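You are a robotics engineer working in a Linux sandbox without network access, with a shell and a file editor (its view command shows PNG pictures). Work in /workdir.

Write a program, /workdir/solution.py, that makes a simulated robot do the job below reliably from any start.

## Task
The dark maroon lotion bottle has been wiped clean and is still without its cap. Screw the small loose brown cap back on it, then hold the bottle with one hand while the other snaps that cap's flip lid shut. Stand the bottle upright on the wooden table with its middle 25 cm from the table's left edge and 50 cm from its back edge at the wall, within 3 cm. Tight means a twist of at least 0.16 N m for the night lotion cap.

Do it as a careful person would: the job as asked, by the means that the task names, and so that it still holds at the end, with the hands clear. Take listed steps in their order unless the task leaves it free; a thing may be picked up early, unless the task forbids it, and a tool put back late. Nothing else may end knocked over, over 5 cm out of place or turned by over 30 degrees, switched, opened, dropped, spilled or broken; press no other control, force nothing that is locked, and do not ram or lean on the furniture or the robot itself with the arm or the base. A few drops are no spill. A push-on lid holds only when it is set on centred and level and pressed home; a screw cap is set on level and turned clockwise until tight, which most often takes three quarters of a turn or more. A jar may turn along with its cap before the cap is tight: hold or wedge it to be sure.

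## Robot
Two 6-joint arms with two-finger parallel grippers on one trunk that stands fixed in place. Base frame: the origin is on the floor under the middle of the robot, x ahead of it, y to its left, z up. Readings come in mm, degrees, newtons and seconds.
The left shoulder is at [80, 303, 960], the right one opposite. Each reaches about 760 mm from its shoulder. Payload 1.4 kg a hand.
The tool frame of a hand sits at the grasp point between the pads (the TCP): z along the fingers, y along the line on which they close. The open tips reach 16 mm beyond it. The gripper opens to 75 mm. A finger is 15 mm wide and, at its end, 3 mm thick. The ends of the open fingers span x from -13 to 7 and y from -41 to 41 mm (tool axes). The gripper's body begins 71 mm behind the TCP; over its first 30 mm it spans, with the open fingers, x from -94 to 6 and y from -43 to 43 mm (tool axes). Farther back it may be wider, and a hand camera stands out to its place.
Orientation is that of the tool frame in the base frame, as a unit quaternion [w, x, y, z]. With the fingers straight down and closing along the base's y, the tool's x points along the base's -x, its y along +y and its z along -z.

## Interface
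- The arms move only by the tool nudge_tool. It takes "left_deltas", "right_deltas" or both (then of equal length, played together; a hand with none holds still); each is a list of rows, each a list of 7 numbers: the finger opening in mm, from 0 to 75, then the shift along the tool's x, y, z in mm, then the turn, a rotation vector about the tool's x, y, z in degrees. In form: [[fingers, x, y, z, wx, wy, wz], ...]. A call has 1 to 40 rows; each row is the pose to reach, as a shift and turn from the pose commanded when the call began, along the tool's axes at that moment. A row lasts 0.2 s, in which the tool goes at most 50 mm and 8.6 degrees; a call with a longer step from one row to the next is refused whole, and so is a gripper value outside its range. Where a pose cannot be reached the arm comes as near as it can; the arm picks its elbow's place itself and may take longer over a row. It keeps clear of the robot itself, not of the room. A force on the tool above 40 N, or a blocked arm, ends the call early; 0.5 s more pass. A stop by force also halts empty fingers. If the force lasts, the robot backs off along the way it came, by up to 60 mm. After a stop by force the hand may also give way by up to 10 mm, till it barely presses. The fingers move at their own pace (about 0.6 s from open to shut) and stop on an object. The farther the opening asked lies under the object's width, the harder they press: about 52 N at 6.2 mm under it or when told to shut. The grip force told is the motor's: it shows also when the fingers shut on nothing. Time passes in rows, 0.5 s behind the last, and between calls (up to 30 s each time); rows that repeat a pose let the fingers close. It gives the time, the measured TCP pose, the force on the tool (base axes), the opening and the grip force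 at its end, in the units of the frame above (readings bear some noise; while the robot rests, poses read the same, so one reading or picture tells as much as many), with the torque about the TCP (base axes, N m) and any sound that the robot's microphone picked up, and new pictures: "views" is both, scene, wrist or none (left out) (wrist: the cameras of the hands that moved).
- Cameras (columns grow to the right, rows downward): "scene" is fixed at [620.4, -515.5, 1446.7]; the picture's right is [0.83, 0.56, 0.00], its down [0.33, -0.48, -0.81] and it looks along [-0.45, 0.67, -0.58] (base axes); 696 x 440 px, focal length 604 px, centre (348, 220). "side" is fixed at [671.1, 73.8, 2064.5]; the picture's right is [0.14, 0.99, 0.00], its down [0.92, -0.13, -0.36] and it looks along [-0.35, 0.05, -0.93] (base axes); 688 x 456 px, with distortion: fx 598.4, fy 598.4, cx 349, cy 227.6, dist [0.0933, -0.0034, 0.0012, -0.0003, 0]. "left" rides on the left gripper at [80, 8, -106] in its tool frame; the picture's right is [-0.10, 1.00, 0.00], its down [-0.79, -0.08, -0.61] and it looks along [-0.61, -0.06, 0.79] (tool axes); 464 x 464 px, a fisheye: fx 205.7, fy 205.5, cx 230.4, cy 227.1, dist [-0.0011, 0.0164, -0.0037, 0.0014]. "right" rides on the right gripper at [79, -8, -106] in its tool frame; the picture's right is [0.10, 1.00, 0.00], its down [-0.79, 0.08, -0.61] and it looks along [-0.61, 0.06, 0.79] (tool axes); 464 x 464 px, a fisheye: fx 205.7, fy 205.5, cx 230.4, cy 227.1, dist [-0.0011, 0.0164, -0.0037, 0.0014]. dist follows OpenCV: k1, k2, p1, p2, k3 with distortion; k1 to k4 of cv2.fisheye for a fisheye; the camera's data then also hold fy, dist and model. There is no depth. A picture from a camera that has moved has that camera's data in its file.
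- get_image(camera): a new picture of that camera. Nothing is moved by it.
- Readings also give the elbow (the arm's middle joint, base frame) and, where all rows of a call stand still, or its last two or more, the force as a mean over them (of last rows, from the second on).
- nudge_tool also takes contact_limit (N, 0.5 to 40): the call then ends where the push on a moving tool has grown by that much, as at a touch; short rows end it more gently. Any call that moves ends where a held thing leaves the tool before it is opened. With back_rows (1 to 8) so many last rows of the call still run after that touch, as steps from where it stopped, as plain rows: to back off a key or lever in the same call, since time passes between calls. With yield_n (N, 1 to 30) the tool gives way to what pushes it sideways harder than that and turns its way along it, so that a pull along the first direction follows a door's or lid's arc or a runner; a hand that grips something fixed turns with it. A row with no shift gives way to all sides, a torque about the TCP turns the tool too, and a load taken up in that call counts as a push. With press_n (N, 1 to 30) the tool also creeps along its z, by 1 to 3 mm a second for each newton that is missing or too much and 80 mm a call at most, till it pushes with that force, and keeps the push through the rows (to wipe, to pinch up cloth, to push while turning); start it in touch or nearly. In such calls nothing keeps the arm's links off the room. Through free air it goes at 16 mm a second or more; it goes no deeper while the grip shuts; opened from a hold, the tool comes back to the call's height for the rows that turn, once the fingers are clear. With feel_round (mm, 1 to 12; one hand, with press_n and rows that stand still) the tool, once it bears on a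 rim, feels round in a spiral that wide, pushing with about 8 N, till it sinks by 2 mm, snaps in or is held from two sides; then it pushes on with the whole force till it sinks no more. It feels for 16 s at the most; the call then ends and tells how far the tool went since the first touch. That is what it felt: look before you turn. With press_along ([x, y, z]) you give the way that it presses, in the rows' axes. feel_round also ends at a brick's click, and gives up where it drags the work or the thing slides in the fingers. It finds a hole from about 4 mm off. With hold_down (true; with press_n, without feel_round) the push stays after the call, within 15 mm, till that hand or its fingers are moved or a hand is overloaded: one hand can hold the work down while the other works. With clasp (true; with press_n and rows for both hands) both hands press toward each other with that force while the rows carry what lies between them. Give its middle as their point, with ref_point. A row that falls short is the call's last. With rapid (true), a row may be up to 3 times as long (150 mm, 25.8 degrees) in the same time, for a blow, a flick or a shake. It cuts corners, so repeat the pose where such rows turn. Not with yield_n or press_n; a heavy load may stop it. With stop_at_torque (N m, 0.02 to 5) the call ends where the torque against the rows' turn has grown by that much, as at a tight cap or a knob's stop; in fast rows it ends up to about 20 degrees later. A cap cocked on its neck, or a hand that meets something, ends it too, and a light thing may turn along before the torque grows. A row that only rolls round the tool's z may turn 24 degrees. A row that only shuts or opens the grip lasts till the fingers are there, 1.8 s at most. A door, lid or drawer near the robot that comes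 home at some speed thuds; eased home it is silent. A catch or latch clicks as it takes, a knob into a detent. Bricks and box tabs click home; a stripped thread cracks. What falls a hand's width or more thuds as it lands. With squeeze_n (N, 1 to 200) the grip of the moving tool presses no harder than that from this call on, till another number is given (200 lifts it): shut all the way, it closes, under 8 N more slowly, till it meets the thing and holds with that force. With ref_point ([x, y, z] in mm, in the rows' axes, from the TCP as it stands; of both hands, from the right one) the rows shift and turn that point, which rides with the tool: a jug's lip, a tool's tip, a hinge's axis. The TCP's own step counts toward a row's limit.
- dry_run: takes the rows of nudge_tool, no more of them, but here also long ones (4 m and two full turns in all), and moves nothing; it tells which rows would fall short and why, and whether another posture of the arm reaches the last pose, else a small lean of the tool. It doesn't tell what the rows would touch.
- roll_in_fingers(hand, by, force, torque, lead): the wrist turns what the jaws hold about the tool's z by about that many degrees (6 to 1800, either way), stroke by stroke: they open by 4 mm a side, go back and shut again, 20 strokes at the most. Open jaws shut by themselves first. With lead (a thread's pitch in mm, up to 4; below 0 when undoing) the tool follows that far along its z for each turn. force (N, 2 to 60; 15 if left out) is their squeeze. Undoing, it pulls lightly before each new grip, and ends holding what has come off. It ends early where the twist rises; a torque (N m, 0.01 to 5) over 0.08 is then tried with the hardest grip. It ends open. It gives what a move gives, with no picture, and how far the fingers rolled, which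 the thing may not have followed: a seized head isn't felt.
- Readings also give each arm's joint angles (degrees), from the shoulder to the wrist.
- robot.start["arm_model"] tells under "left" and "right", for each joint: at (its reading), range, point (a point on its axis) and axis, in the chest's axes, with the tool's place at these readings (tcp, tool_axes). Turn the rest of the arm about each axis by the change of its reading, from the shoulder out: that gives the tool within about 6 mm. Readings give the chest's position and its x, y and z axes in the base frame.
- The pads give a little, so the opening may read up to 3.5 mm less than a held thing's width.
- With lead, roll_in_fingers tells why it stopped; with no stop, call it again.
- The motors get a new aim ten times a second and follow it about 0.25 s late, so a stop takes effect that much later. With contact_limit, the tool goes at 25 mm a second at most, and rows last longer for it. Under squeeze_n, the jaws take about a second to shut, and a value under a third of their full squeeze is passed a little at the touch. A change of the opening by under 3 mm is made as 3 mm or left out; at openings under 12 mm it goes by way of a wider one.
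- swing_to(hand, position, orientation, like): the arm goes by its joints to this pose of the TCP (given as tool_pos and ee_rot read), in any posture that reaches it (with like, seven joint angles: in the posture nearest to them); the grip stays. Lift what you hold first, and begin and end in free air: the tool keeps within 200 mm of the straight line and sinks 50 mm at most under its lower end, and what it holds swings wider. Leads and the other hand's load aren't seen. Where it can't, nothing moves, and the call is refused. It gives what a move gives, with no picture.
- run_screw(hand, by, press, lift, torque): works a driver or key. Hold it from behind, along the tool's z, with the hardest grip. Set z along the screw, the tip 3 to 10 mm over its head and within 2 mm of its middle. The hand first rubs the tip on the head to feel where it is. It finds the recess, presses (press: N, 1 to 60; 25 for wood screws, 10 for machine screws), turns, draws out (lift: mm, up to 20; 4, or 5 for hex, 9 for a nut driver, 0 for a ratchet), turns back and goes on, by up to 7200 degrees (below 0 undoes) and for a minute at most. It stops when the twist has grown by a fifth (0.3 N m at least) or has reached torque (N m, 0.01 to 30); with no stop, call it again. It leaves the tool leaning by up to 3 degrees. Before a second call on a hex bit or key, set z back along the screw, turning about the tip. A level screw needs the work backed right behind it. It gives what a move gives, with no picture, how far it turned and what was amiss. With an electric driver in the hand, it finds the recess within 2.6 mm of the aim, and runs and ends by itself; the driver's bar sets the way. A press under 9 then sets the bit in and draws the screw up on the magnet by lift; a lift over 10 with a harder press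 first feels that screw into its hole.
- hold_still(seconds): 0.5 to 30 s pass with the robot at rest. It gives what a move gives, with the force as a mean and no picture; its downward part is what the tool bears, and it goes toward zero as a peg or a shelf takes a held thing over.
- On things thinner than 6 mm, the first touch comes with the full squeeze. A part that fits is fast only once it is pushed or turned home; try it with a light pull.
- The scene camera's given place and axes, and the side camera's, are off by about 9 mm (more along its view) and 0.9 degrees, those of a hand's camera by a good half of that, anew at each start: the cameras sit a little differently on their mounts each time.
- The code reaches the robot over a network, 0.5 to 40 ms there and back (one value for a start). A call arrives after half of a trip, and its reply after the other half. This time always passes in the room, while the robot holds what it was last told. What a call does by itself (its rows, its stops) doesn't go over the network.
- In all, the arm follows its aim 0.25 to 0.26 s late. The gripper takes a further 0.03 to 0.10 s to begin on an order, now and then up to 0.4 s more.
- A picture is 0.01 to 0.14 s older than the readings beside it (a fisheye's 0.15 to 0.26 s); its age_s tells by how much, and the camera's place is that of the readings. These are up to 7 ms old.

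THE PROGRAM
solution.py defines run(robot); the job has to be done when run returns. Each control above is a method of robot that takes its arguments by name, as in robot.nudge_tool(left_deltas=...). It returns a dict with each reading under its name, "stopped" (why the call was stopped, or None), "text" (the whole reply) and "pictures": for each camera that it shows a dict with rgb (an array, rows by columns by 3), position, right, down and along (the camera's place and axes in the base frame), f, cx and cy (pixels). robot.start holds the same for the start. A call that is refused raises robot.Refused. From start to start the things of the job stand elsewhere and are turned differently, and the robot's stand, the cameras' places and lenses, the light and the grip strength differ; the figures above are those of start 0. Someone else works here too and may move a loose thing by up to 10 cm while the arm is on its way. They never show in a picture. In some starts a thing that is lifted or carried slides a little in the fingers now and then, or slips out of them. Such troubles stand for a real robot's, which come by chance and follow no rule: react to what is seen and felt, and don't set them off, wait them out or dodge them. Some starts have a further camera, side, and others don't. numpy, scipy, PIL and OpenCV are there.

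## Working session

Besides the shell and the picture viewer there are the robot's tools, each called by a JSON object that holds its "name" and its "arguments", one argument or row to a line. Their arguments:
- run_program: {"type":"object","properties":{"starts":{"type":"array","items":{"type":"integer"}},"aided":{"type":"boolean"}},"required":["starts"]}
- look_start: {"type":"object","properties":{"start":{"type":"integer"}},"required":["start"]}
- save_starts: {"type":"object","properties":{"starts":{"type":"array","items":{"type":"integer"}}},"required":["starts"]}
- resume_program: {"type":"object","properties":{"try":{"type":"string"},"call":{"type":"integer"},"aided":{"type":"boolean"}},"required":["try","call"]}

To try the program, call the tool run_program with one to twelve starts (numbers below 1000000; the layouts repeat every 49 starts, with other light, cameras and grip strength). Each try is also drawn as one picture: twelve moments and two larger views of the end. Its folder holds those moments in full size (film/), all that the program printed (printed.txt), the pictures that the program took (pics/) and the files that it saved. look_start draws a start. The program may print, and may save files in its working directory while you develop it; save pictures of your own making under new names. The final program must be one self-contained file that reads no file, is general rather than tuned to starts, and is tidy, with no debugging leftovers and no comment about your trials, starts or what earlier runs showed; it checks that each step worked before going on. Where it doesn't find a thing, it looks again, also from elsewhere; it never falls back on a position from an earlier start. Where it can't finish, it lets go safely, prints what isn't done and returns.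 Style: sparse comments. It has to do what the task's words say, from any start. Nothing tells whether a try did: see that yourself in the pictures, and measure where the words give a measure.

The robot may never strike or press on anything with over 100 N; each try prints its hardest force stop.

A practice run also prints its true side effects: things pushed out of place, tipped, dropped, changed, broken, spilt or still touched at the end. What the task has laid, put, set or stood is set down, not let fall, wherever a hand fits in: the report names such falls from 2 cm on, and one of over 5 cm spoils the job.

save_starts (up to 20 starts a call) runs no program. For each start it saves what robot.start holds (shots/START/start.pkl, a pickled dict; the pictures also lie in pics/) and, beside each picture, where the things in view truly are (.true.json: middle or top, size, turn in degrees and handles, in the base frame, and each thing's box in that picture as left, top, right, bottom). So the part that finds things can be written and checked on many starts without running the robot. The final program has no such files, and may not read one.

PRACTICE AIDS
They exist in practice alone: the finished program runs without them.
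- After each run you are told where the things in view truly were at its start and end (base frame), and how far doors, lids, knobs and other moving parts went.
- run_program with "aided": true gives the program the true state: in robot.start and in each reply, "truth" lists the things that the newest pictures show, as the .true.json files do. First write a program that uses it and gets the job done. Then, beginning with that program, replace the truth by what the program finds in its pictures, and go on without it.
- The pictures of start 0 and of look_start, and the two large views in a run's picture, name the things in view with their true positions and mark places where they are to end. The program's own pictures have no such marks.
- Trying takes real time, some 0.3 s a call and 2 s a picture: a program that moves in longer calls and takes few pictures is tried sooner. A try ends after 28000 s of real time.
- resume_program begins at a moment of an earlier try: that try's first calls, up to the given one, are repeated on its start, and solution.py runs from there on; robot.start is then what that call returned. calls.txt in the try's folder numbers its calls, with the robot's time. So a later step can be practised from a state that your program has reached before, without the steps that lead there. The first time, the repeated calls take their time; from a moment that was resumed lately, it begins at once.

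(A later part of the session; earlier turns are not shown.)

{"name": "run_program", "arguments": {
  "starts": [2010,2011,2012,2014,2015,2016,2018,2019,2020,2022,2023,2024]
}}

```text
start 2010: the program ran to its end; ended at 377 s after 323 calls; force stops 0; side effects: none; picture: runs/033_start2010/film.png
truly, at the start (base frame, mm): night lotion bottle middle [325.0, -48.0, 815.0], turned -164.0 degrees; night lotion flip lid middle [321.0, 70.0, 783.0], turned to 100.0 degrees (shut 0.0, open 150.0); wooden table top [497.0, -280.0, 750.0], turned -90.0 degrees; night lotion cap middle [300.0, 70.0, 759.0], turned -90.0 degrees; crumpled wet wipe middle [544.0, -326.0, 762.0], its own corners [[478.0, -287.0, 778.0], [510.0, -363.0, 753.0], [580.0, -380.0, 770.0], [569.0, -283.0, 753.0]], 54% lying open
truly, at the end (base frame, mm): night lotion bottle middle [499.0, 103.0, 815.0], turned 163.0 degrees; night lotion flip lid middle [498.0, 103.0, 893.0], turned to -0.0 degrees (shut 0.0, open 150.0); wooden table top [497.0, -280.0, 750.0], turned -90.0 degrees; crumpled wet wipe middle [544.0, -326.0, 762.0], its own corners [[478.0, -287.0, 778.0], [510.0, -363.0, 753.0], [580.0, -380.0, 770.0], [569.0, -283.0, 753.0]], 54% lying open; fresh wet wipe middle [589.0, -441.0, 760.0], its own corners [[514.0, -423.0, 760.0], [514.0, -460.0, 760.0], [664.0, -460.0, 760.0], [664.0, -422.0, 760.0]], 65% lying open; night lotion cap middle [499.0, 103.0, 880.0], turned -80.0 degrees; pack of wet wipes middle [590.0, -442.0, 759.0]; plastic basket middle [623.0, -394.0, 788.0], turned -90.0 degrees; folded wet wipe middle [658.0, -320.0, 755.0], its own corners [[625.0, -282.0, 753.0], [624.0, -282.0, 753.0], [625.0, -283.0, 754.0], [626.0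, -283.0, 754.0]], 27% lying open
truly, parts that move: night lotion flip lid turns from 0 (shut) to 150 (open) degrees: 100 at the start, -0 to 100.4 on the way, -0 at the end; elbow rub flip lid turns from 0 (shut) to 150 (open) degrees: -0 at the start, -0 to -0 on the way, -0 at the end; hand lotion flip lid turns from 0 (shut) to 150 (open) degrees: -0 at the start, -0 to -0 on the way, -0 at the end; foot talc flip lid turns from 0 (shut) to 150 (open) degrees: -0 at the start, -0 to -0 on the way, -0 at the end
Done.

start 2011: the program ran to its end; ended at 344 s after 295 calls; force stops 0; side effects: none; picture: runs/033_start2011/film.png
truly, at the start (base frame, mm): night lotion bottle middle [383.0, -47.0, 815.0], turned -172.0 degrees; night lotion flip lid middle [371.0, 42.0, 783.0], turned to 100.0 degrees (shut 0.0, open 150.0); wooden table top [548.0, -280.0, 750.0], turned -90.0 degrees; night lotion cap middle [350.0, 42.0, 759.0], turned -90.0 degrees; crumpled wet wipe middle [594.0, -326.0, 762.0], its own corners [[528.0, -287.0, 778.0], [560.0, -363.0, 753.0], [630.0, -380.0, 770.0], [619.0, -283.0, 753.0]], 54% lying open; fresh wet wipe middle [640.0, -441.0, 760.0], its own corners [[564.0, -422.0, 760.0], [565.0, -460.0, 760.0], [715.0, -460.0, 760.0], [714.0, -422.0, 760.0]], 65% lying open; pack of wet wipes middle [640.0, -442.0, 759.0]
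truly, at the end (base frame, mm): night lotion bottle middle [550.0, 102.0, 815.0], turned 155.0 degrees; night lotion flip lid middle [550.0, 102.0, 893.0], turned to -0.0 degrees (shut 0.0, open 150.0); wooden table top [548.0, -280.0, 750.0], turned -90.0 degrees; crumpled wet wipe middle [594.0, -326.0, 762.0], its own corners [[528.0, -287.0, 778.0], [560.0, -363.0, 753.0], [630.0, -380.0, 770.0], [619.0, -283.0, 753.0]], 54% lying open; night lotion cap middle [550.0, 102.0, 880.0], turned -43.0 degrees; fresh wet wipe middle [640.0, -441.0, 760.0], its own corners [[564.0, -422.0, 760.0], [565.0, -460.0, 760.0], [715.0, -460.0, 760.0], [714.0, -422.0, 760.0]], 65% lying open; pack of wet wipes middle [640.0, -442.0, 759.0]; plastic basket middle [673.0, -393.0, 788.0], turned -90.0 degrees
truly, parts that move: night lotion flip lid turns from 0 (shut) to 150 (open) degrees: 100 at the start, -0 to 100.4 on the way, -0 at the end; elbow rub flip lid turns from 0 (shut) to 150 (open) degrees: -0 at the start, -0 to -0 on the way, -0 at the end; hand lotion flip lid turns from 0 (shut) to 150 (open) degrees: -0 at the start, -0 to -0 on the way, -0 at the end; foot talc flip lid turns from 0 (shut) to 150 (open) degrees: -0 at the start, -0 to -0 on the way, -0 at the end
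Done.

start 2012: the program ran to its end; ended at 353 s after 301 calls; force stops 0; side effects: none; picture: runs/033_start2012/film.png
truly, at the start (base frame, mm): night lotion bottle middle [434.0, -64.0, 815.0], turned -174.0 degrees; night lotion flip lid middle [385.0, 110.0, 783.0], turned to 100.0 degrees (shut 0.0, open 150.0); wooden table top [401.0, -302.0, 750.0], turned -135.0 degrees; fresh wet wipe middle [353.0, -481.0, 760.0], its own corners [[313.0, -415.0, 760.0], [286.0, -442.0, 760.0], [392.0, -547.0, 760.0], [419.0, -521.0, 760.0]], 65% lying open; pack of wet wipes middle [352.0, -482.0, 759.0]; night lotion cap middle [370.0, 125.0, 759.0], turned -135.0 degrees; plastic basket middle [410.0, -471.0, 788.0], turned -135.0 degrees; crumpled wet wipe middle [402.0, -368.0, 762.0], its own corners [[383.0, -294.0, 778.0], [352.0, -370.0, 753.0], [389.0, -431.0, 770.0], [450.0, -355.0, 753.0]], 54% lying open; folded wet wipe middle [487.0, -444.0, 755.0], its own corners [[490.0, -394.0, 753.0], [490.0, -393.0, 753.0], [489.0, -395.0, 754.0], [491.0, -395.0, 754.0]], 27% lying open; spray bottle trigger middle [129.0, -759.0, 975.0], turned to -0.0 degrees (shut 0.0, open 20.0); dish cloth middle [71.0, -626.0, 751.0], its own corners [[74.0, -489.0, 751.0], [-62.0, -618.0, 751.0], [66.0, -756.0, 751.0], [203.0, -627.0, 751.0]], 100% lying open; aloe gel flip lid middle [304.0, -799.0, 893.0], turned to -0.0 degrees (shut 0.0, open 150.0); aloe gel cap middle [304.0, -799.0, 880.0], turned -143.0 degrees; foot talc flip lid middle [612.0, -306.0, 862.0], turned to -0.0 degrees (shut 0.0, open 150.0); foot talc cap middle [612.0, -306.0, 849.0], turned -138.0 degrees; aloe gel bottle middle [304.0, -799.0, 815.0], turned -143.0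 degrees
truly, at the end (base frame, mm): night lotion bottle middle [679.0, -38.0, 815.0], turned 156.0 degrees; night lotion flip lid middle [679.0, -38.0, 893.0], turned to -0.0 degrees (shut 0.0, open 150.0); wooden table top [401.0, -302.0, 750.0], turned -135.0 degrees; fresh wet wipe middle [353.0, -481.0, 760.0], its own corners [[313.0, -415.0, 760.0], [286.0, -442.0, 760.0], [392.0, -547.0, 760.0], [419.0, -521.0, 760.0]], 65% lying open; pack of wet wipes middle [352.0, -482.0, 759.0]; crumpled wet wipe middle [402.0, -368.0, 762.0], its own corners [[383.0, -294.0, 778.0], [352.0, -370.0, 753.0], [389.0, -431.0, 770.0], [450.0, -355.0, 753.0]], 54% lying open; plastic basket middle [410.0, -471.0, 788.0], turned -135.0 degrees; folded wet wipe middle [487.0, -444.0, 755.0], its own corners [[490.0, -394.0, 753.0], [490.0, -393.0, 753.0], [489.0, -395.0, 754.0], [491.0, -395.0, 754.0]], 27% lying open; foot talc flip lid middle [612.0, -306.0, 862.0], turned to -0.0 degrees (shut 0.0, open 150.0); foot talc cap middle [612.0, -306.0, 849.0], turned -138.0 degrees; dish cloth middle [71.0, -626.0, 751.0], its own corners [[74.0, -489.0, 751.0], [-62.0, -618.0, 751.0], [66.0, -756.0, 751.0], [203.0, -627.0, 751.0]], 100% lying open; foot talc bottle middle [612.0, -306.0, 800.0], turned -138.0 degrees; aloe gel flip lid middle [304.0, -799.0, 893.0], turned to -0.0 degrees (shut 0.0, open 150.0); aloe gel cap middle [304.0, -799.0, 880.0], turned -143.0 degrees; hand lotion flip lid middle [658.0, -246.0, 880.0], turned to -0.0 degrees (shut 0.0, open 150.0); hand lotion cap middle [658.0, -247.0, 868.0], turned -135.0 degrees
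truly, parts that move: night lotion flip lid turns from 0 (shut) to 150 (open) degrees: 100 at the start, -0 to 100.4 on the way, -0 at the end; spray bottle trigger turns from 0 (shut) to 20 (open) degrees: -0 at the start, -0 to -0 on the way, -0 at the end; aloe gel flip lid turns from 0 (shut) to 150 (open) degrees: -0 at the start, -0 to -0 on the way, -0 at the end; foot talc flip lid turns from 0 (shut) to 150 (open) degrees: -0 at the start, -0 to -0 on the way, -0 at the end; elbow rub flip lid turns from 0 (shut) to 150 (open) degrees: -0 at the start, -0 to -0 on the way, -0 at the end; hand lotion flip lid turns from 0 (shut) to 150 (open) degrees: -0 at the start, -0 to -0 on the way, -0 at the end
Done.

start 2014: the program ran to its end; ended at 353 s after 298 calls; force stops 0; side effects: none; picture: runs/033_start2014/film.png
truly, at the start (base frame, mm): night lotion bottle middle [445.0, -116.0, 815.0], turned 123.0 degrees; night lotion flip lid middle [414.0, 50.0, 783.0], turned to 100.0 degrees (shut 0.0, open 150.0); wooden table top [497.0, -230.0, 750.0], turned -90.0 degrees; night lotion cap middle [393.0, 50.0, 759.0], turned -90.0 degrees; dish cloth middle [493.0, -692.0, 751.0], its own corners [[398.0, -593.0, 751.0], [393.0, -781.0, 751.0], [581.0, -788.0, 751.0], [587.0, -600.0, 751.0]], 100% lying open; fresh wet wipe middle [589.0, -391.0, 760.0], its own corners [[514.0, -373.0, 760.0], [514.0, -410.0, 760.0], [664.0, -410.0, 760.0], [664.0, -372.0, 760.0]], 65% lying open; pack of wet wipes middle [590.0, -392.0, 759.0]; crumpled wet wipe middle [544.0, -276.0, 762.0], its own corners [[478.0, -237.0, 778.0], [510.0, -313.0, 753.0], [580.0, -330.0, 770.0], [569.0, -233.0, 753.0]], 54% lying open; plastic basket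 middle [623.0, -344.0, 788.0], turned -90.0 degrees
truly, at the end (base frame, mm): night lotion bottle middle [497.0, 154.0, 815.0], turned 153.0 degrees; night lotion flip lid middle [496.0, 154.0, 893.0], turned to -0.0 degrees (shut 0.0, open 150.0); wooden table top [497.0, -230.0, 750.0], turned -90.0 degrees; night lotion cap middle [497.0, 154.0, 880.0], turned -45.0 degrees; crumpled wet wipe middle [544.0, -276.0, 762.0], its own corners [[478.0, -237.0, 778.0], [510.0, -313.0, 753.0], [580.0, -330.0, 770.0], [569.0, -233.0, 753.0]], 54% lying open; fresh wet wipe middle [589.0, -391.0, 760.0], its own corners [[514.0, -373.0, 760.0], [514.0, -410.0, 760.0], [664.0, -410.0, 760.0], [664.0, -372.0, 760.0]], 65% lying open; pack of wet wipes middle [590.0, -392.0, 759.0]; plastic basket middle [623.0, -344.0, 788.0], turned -90.0 degrees; dish cloth middle [493.0, -692.0, 751.0], its own corners [[398.0, -593.0, 751.0], [393.0, -781.0, 751.0], [581.0, -788.0, 751.0], [587.0, -600.0, 751.0]], 100% lying open
truly, parts that move: night lotion flip lid turns from 0 (shut) to 150 (open) degrees: 100 at the start, -0 to 100.4 on the way, -0 at the end; elbow rub flip lid turns from 0 (shut) to 150 (open) degrees: -0 at the start, -0 to -0 on the way, -0 at the end; hand lotion flip lid turns from 0 (shut) to 150 (open) degrees: -0 at the start, -0 to -0 on the way, -0 at the end; foot talc flip lid turns from 0 (shut) to 150 (open) degrees: -0 at the start, -0 to -0 on the way, -0 at the end
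Done.

start 2015: the program ran to its end; ended at 333 s after 284 calls; force stops 0; side effects: none; picture: runs/033_start2015/film.png
truly, at the start (base frame, mm): night lotion bottle middle [401.0, -21.0, 815.0], turned 141.0 degrees; night lotion flip lid middle [371.0, 94.0, 783.0], turned to 100.0 degrees (shut 0.0, open 150.0); wooden table top [547.0, -330.0, 750.0], turned -90.0 degrees; night lotion cap middle [350.0, 94.0, 759.0], turned -90.0 degrees
truly, at the end (base frame, mm): night lotion bottle middle [551.0, 54.0, 815.0], turned 151.0 degrees; night lotion flip lid middle [550.0, 54.0, 893.0], turned to -0.0 degrees (shut 0.0, open 150.0); wooden table top [547.0, -330.0, 750.0], turned -90.0 degrees; crumpled wet wipe middle [594.0, -376.0, 762.0], its own corners [[528.0, -337.0, 778.0], [560.0, -413.0, 753.0], [630.0, -430.0, 770.0], [619.0, -333.0, 753.0]], 54% lying open; fresh wet wipe middle [639.0, -491.0, 760.0], its own corners [[564.0, -473.0, 760.0], [564.0, -510.0, 760.0], [714.0, -510.0, 760.0], [714.0, -472.0, 760.0]], 65% lying open; pack of wet wipes middle [640.0, -492.0, 759.0]; plastic basket middle [673.0, -444.0, 788.0], turned -90.0 degrees; night lotion cap middle [551.0, 54.0, 880.0], turned -51.0 degrees
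truly, parts that move: night lotion flip lid turns from 0 (shut) to 150 (open) degrees: 100 at the start, -0 to 100.4 on the way, -0 at the end; elbow rub flip lid turns from 0 (shut) to 150 (open) degrees: -0 at the start, -0 to -0 on the way, -0 at the end; hand lotion flip lid turns from 0 (shut) to 150 (open) degrees: -0 at the start, -0 to -0 on the way, -0 at the end; foot talc flip lid turns from 0 (shut) to 150 (open) degrees: -0 at the start, -0 to -0 on the way, -0 at the end
Done.

start 2016: the program ran to its end; ended at 367 s after 309 calls; force stops 0; side effects: none; picture: runs/033_start2016/film.png
truly, at the start (base frame, mm): night lotion bottle middle [670.0, -96.0, 815.0], turned 73.0 degrees; night lotion flip lid middle [489.0, 0.0, 783.0], turned to 100.0 degrees (shut 0.0, open 150.0); wooden table top [547.0, -280.0, 750.0], turned -90.0 degrees; night lotion cap middle [468.0, 0.0, 759.0], turned -90.0 degrees; crumpled wet wipe middle [594.0, -326.0, 762.0], its own corners [[528.0, -287.0, 778.0], [560.0, -363.0, 753.0], [630.0, -380.0, 770.0], [619.0, -283.0, 753.0]], 54% lying open
truly, at the end (base frame, mm): night lotion bottle middle [556.0, 103.0, 815.0], turned 150.0 degrees; night lotion flip lid middle [556.0, 102.0, 893.0], turned to -0.0 degrees (shut 0.0, open 150.0); wooden table top [547.0, -280.0, 750.0], turned -90.0 degrees; crumpled wet wipe middle [594.0, -326.0, 762.0], its own corners [[528.0, -287.0, 778.0], [560.0, -363.0, 753.0], [630.0, -380.0, 770.0], [619.0, -283.0, 753.0]], 54% lying open; night lotion cap middle [556.0, 103.0, 880.0], turned -41.0 degrees; fresh wet wipe middle [639.0, -441.0, 760.0], its own corners [[564.0, -423.0, 760.0], [564.0, -460.0, 760.0], [714.0, -460.0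, 760.0], [714.0, -422.0, 760.0]], 65% lying open; pack of wet wipes middle [640.0, -442.0, 759.0]; plastic basket middle [673.0, -394.0, 788.0], turned -90.0 degrees
truly, parts that move: night lotion flip lid turns from 0 (shut) to 150 (open) degrees: 100 at the start, -0 to 100.4 on the way, -0 at the end; elbow rub flip lid turns from 0 (shut) to 150 (open) degrees: -0 at the start, -0 to -0 on the way, -0 at the end; hand lotion flip lid turns from 0 (shut) to 150 (open) degrees: -0 at the start, -0 to -0 on the way, -0 at the end; foot talc flip lid turns from 0 (shut) to 150 (open) degrees: -0 at the start, -0 to -0 on the way, -0 at the end
Done.

start 2018: the program ran to its end; ended at 364 s after 308 calls; force stops 0; side effects: none; picture: runs/033_start2018/film.png
truly, at the start (base frame, mm): night lotion bottle middle [377.0, -98.0, 815.0], turned -148.0 degrees; night lotion flip lid middle [360.0, 0.0, 783.0], turned to 100.0 degrees (shut 0.0, open 150.0); wooden table top [597.0, -280.0, 750.0], turned -90.0 degrees; night lotion cap middle [339.0, 0.0, 759.0], turned -90.0 degrees
truly, at the end (base frame, mm): night lotion bottle middle [599.0, 102.0, 815.0], turned 153.0 degrees; night lotion flip lid middle [598.0, 102.0, 893.0], turned to -0.0 degrees (shut 0.0, open 150.0); wooden table top [597.0, -280.0, 750.0], turned -90.0 degrees; crumpled wet wipe middle [644.0, -326.0, 762.0], its own corners [[578.0, -287.0, 778.0], [610.0, -363.0, 753.0], [680.0, -380.0, 770.0], [669.0, -283.0, 753.0]], 54% lying open; night lotion cap middle [599.0, 102.0, 880.0], turned -48.0 degrees
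truly, parts that move: night lotion flip lid turns from 0 (shut) to 150 (open) degrees: 100 at the start, -0 to 100.4 on the way, -0 at the end; elbow rub flip lid turns from 0 (shut) to 150 (open) degrees: -0 at the start, -0 to -0 on the way, -0 at the end; hand lotion flip lid turns from 0 (shut) to 150 (open) degrees: -0 at the start, -0 to -0 on the way, -0 at the end; foot talc flip lid turns from 0 (shut) to 150 (open) degrees: -0 at the start, -0 to -0 on the way, -0 at the end
Done.

start 2019: the program ran to its end; ended at 349 s after 307 calls; force stops 0; side effects: none; picture: runs/033_start2019/film.png
truly, at the start (base frame, mm): night lotion bottle middle [504.0, 47.0, 815.0], turned -56.0 degrees; night lotion flip lid middle [421.0, 143.0, 783.0], turned to 100.0 degrees (shut 0.0, open 150.0); wooden table top [597.0, -330.0, 750.0], turned -90.0 degrees; night lotion cap middle [400.0, 143.0, 759.0], turned -90.0 degrees
truly, at the end (base frame, mm): night lotion bottle middle [599.0, 52.0, 815.0], turned -23.0 degrees; night lotion flip lid middle [599.0, 52.0, 893.0], turned to -0.0 degrees (shut 0.0, open 150.0); wooden table top [597.0, -330.0, 750.0], turned -90.0 degrees; crumpled wet wipe middle [644.0, -376.0, 762.0], its own corners [[578.0, -337.0, 778.0], [610.0, -413.0, 753.0], [680.0, -430.0, 770.0], [669.0, -333.0, 753.0]], 54% lying open
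truly, parts that move: night lotion flip lid turns from 0 (shut) to 150 (open) degrees: 100 at the start, -0 to 100.4 on the way, -0 at the end; elbow rub flip lid turns from 0 (shut) to 150 (open) degrees: -0 at the start, -0 to -0 on the way, -0 at the end; hand lotion flip lid turns from 0 (shut) to 150 (open) degrees: -0 at the start, -0 to -0 on the way, -0 at the end; foot talc flip lid turns from 0 (shut) to 150 (open) degrees: -0 at the start, -0 to -0 on the way, -0 at the end
Done.

start 2020: the program ran to its end; ended at 350 s after 295 calls; force stops 0; side effects: none; picture: runs/033_start2020/film.png
truly, at the start (base frame, mm): night lotion bottle middle [566.0, -104.0, 815.0], turned 64.0 degrees; night lotion flip lid middle [474.0, 50.0, 783.0], turned to 100.0 degrees (shut 0.0, open 150.0); wooden table top [547.0, -230.0, 750.0], turned -90.0 degrees; night lotion cap middle [453.0, 50.0, 759.0], turned -90.0 degrees; dish cloth middle [543.0, -692.0, 751.0], its own corners [[448.0, -593.0, 751.0], [443.0, -781.0, 751.0], [631.0, -788.0, 751.0], [637.0, -600.0, 751.0]], 100% lying open; crumpled wet wipe middle [594.0, -276.0, 762.0], its own corners [[528.0, -237.0, 778.0], [560.0, -313.0, 753.0], [630.0, -330.0, 770.0], [619.0, -233.0, 753.0]], 54% lying open
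truly, at the end (base frame, mm): night lotion bottle middle [551.0, 151.0, 815.0], turned 148.0 degrees; night lotion flip lid middle [551.0, 151.0, 893.0], turned to -0.0 degrees (shut 0.0, open 150.0); wooden table top [547.0, -230.0, 750.0], turned -90.0 degrees; night lotion cap middle [551.0, 151.0, 880.0], turned -39.0 degrees; crumpled wet wipe middle [594.0, -276.0, 762.0], its own corners [[528.0, -237.0, 778.0], [560.0, -313.0, 753.0], [630.0, -330.0, 770.0], [619.0, -233.0, 753.0]], 54% lying open; fresh wet wipe middle [639.0, -391.0, 760.0], its own corners [[564.0, -373.0, 760.0], [564.0, -410.0, 760.0], [714.0, -410.0, 760.0], [714.0, -372.0, 760.0]], 65% lying open; pack of wet wipes middle [640.0, -392.0, 759.0]; plastic basket middle [673.0, -344.0, 788.0], turned -90.0 degrees
truly, parts that move: night lotion flip lid turns from 0 (shut) to 150 (open) degrees: 100 at the start, -0 to 100.4 on the way, -0 at the end; elbow rub flip lid turns from 0 (shut) to 150 (open) degrees: -0 at the start, -0 to -0 on the way, -0 at the end; hand lotion flip lid turns from 0 (shut) to 150 (open) degrees: -0 at the start, -0 to -0 on the way, -0 at the end; foot talc flip lid turns from 0 (shut) to 150 (open) degrees: -0 at the start, -0 to -0 on the way, -0 at the end
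Done.

start 2022: the program ran to its end; ended at 386 s after 334 calls; force stops 0; side effects: none; picture: runs/033_start2022/film.png
truly, at the start (base frame, mm): night lotion bottle middle [632.0, 13.0, 815.0], turned 140.0 degrees; night lotion flip lid middle [550.0, -132.0, 783.0], turned to 100.0 degrees (shut 0.0, open 150.0); elbow rub flip lid middle [529.0, 298.0, 893.0], turned to -0.0 degrees (shut 0.0, open 150.0); elbow rub cap middle [529.0, 298.0, 880.0], turned -4.0 degrees; elbow rub bottle middle [529.0, 298.0, 815.0], turned -4.0 degrees; night lotion cap middle [550.0, -153.0, 759.0], turned 0.0 degrees; hand lotion flip lid middle [609.0, 313.0, 880.0], turned to -0.0 degrees (shut 0.0, open 150.0); hand lotion cap middle [609.0, 313.0, 868.0], turned 0.0 degrees; hand lotion bottle middle [609.0, 313.0, 809.0], turned 0.0 degrees; foot talc flip lid middle [684.0, 321.0, 862.0], turned to -0.0 degrees (shut 0.0, open 150.0); foot talc cap middle [684.0, 321.0, 849.0], turned -3.0 degrees
truly, at the end (base frame, mm): night lotion bottle middle [446.0, 203.0, 815.0], turned 160.0 degrees; night lotion flip lid middle [446.0, 203.0, 893.0], turned to -0.0 degrees (shut 0.0, open 150.0); wooden table top [830.0, 198.0, 750.0], turned 0.0 degrees; night lotion cap middle [446.0, 203.0, 880.0], turned -33.0 degrees; elbow rub flip lid middle [529.0, 298.0, 893.0], turned to -0.0 degrees (shut 0.0, open 150.0); elbow rub cap middle [529.0, 298.0, 880.0], turned -4.0 degrees; elbow rub bottle middle [529.0, 298.0, 815.0], turned -4.0 degrees; hand lotion flip lid middle [609.0, 313.0, 880.0], turned to -0.0 degrees (shut 0.0, open 150.0); hand lotion cap middle [609.0, 313.0, 868.0], turned 0.0 degrees; hand lotion bottle middle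 [609.0, 313.0, 809.0], turned 0.0 degrees; foot talc flip lid middle [684.0, 321.0, 862.0], turned to -0.0 degrees (shut 0.0, open 150.0); foot talc cap middle [684.0, 321.0, 849.0], turned -3.0 degrees; foot talc bottle middle [684.0, 321.0, 800.0], turned -3.0 degrees
truly, parts that move: night lotion flip lid turns from 0 (shut) to 150 (open) degrees: 100 at the start, -0 to 100.4 on the way, -0 at the end; elbow rub flip lid turns from 0 (shut) to 150 (open) degrees: -0 at the start, -0 to -0 on the way, -0 at the end; hand lotion flip lid turns from 0 (shut) to 150 (open) degrees: -0 at the start, -0 to -0 on the way, -0 at the end; foot talc flip lid turns from 0 (shut) to 150 (open) degrees: -0 at the start, -0 to -0 on the way, -0 at the end
Done.

start 2023: the program ran to its end; ended at 361 s after 308 calls; force stops 0; side effects: none; picture: runs/033_start2023/film.png
truly, at the start (base frame, mm): night lotion bottle middle [430.0, -201.0, 815.0], turned -160.0 degrees; night lotion flip lid middle [343.0, 0.0, 783.0], turned to 100.0 degrees (shut 0.0, open 150.0); wooden table top [597.0, -280.0, 750.0], turned -90.0 degrees; night lotion cap middle [322.0, 0.0, 759.0], turned -90.0 degrees
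truly, at the end (base frame, mm): night lotion bottle middle [610.0, 102.0, 815.0], turned 155.0 degrees; night lotion flip lid middle [610.0, 102.0, 893.0], turned to -0.0 degrees (shut 0.0, open 150.0); wooden table top [597.0, -280.0, 750.0], turned -90.0 degrees; crumpled wet wipe middle [644.0, -326.0, 762.0], its own corners [[578.0, -287.0, 778.0], [610.0, -363.0, 753.0], [680.0, -380.0, 770.0], [669.0, -283.0, 753.0]], 54% lying open; night lotion cap middle [610.0, 102.0, 880.0], turned -44.0 degrees
truly, parts that move: night lotion flip lid turns from 0 (shut) to 150 (open) degrees: 100 at the start, -0 to 100.4 on the way, -0 at the end; elbow rub flip lid turns from 0 (shut) to 150 (open) degrees: -0 at the start, -0 to -0 on the way, -0 at the end; hand lotion flip lid turns from 0 (shut) to 150 (open) degrees: -0 at the start, -0 to -0 on the way, -0 at the end; foot talc flip lid turns from 0 (shut) to 150 (open) degrees: -0 at the start, -0 to -0 on the way, -0 at the end
Done.

start 2024: the program ran to its end; ended at 324 s after 277 calls; force stops 0; side effects: none; picture: runs/033_start2024/film.png
truly, at the start (base frame, mm): night lotion bottle middle [446.0, -194.0, 815.0], turned 125.0 degrees; night lotion flip lid middle [383.0, 50.0, 783.0], turned to 100.0 degrees (shut 0.0, open 150.0); wooden table top [597.0, -230.0, 750.0], turned -90.0 degrees; night lotion cap middle [362.0, 50.0, 759.0], turned -90.0 degrees
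truly, at the end (base frame, mm): night lotion bottle middle [601.0, 154.0, 815.0], turned 155.0 degrees; night lotion flip lid middle [600.0, 154.0, 893.0], turned to -0.0 degrees (shut 0.0, open 150.0); wooden table top [597.0, -230.0, 750.0], turned -90.0 degrees; night lotion cap middle [601.0, 154.0, 880.0], turned -48.0 degrees; crumpled wet wipe middle [644.0, -276.0, 762.0], its own corners [[578.0, -237.0, 778.0], [610.0, -313.0, 753.0], [680.0, -330.0, 770.0], [669.0, -233.0, 753.0]], 54% lying open
truly, parts that move: night lotion flip lid turns from 0 (shut) to 150 (open) degrees: 100 at the start, -0 to 100.4 on the way, -0 at the end; elbow rub flip lid turns from 0 (shut) to 150 (open) degrees: -0 at the start, -0 to -0 on the way, -0 at the end; hand lotion flip lid turns from 0 (shut) to 150 (open) degrees: -0 at the start, -0 to -0 on the way, -0 at the end; foot talc flip lid turns from 0 (shut) to 150 (open) degrees: -0 at the start, -0 to -0 on the way, -0 at the end
Done.
```

```bash
cd /workdir && for f in runs/0[23]*/log.txt; do t=$(grep " stroke " $f | tail -1 | awk '{print $6}'); if [ -n "$t" ] && [ "$t" -ge 392 ]; then echo $f; grep " stroke " $f | tail -3 | cut -c1-200; fi; done | head -40; grep -l -i "crack" runs/*/log.txt | wc -l
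```

```text
runs/026_start114/log.txt
[214 252] stroke None turn 366 h -9.41 g 29.00 8 7 16 11 15 9 5 11 7 8 8 7 9 10 10 7 12 9 9 4 5 9 10 6 6 8 12 11 10 6 8 12
[237 280] stroke 28 turn 394 h -8.90 g 28.70 12 19 27 25 28 30 33 36 37 36 35 64
[250 293] stroke 4 turn 398 h -7.14 g 28.70 40 57
runs/026_start129/log.txt
[218 262] stroke None turn 366 h -9.94 g 29.20 11 8 8 9 12 10 6 8 7 6 9 7 9 10 12 7 7 5 11 8 11 9 9 9 12 10 8 13 12 9 6 12
[241 290] stroke 32 turn 398 h -10.51 g 29.20 10 14 17 27 27 30 33 34 37 36 48 74
[254 304] stroke 4 turn 402 h -8.98 g 28.80 36 63
runs/027_start139/log.txt
[240 284] stroke None turn 366 h -9.75 g 28.90 8 12 9 5 8 9 7 8 8 6 10 5 8 10 7 8 8 9 7 5 9 7 9 7 11 8 12 5 3 4 11 9
[265 314] stroke 40 turn 406 h -9.82 g 28.90 5 10 9 19 27 30 27 28 30 34 37 35 38 66
[278 327] stroke 4 turn 410 h -9.84 g 29.10 31 54
0bash: [: 52:0.75/-8.2: integer expected
bash: [: -129:0.09/-9.6: integer expected
bash: [: -127:0.09/-9.2: integer expected
bash: [: -129:0.11/-7.5: integer expected
bash: [: -126:0.10/-8.6: integer expected
bash: [: -128:0.08/-8.4: integer expected
```

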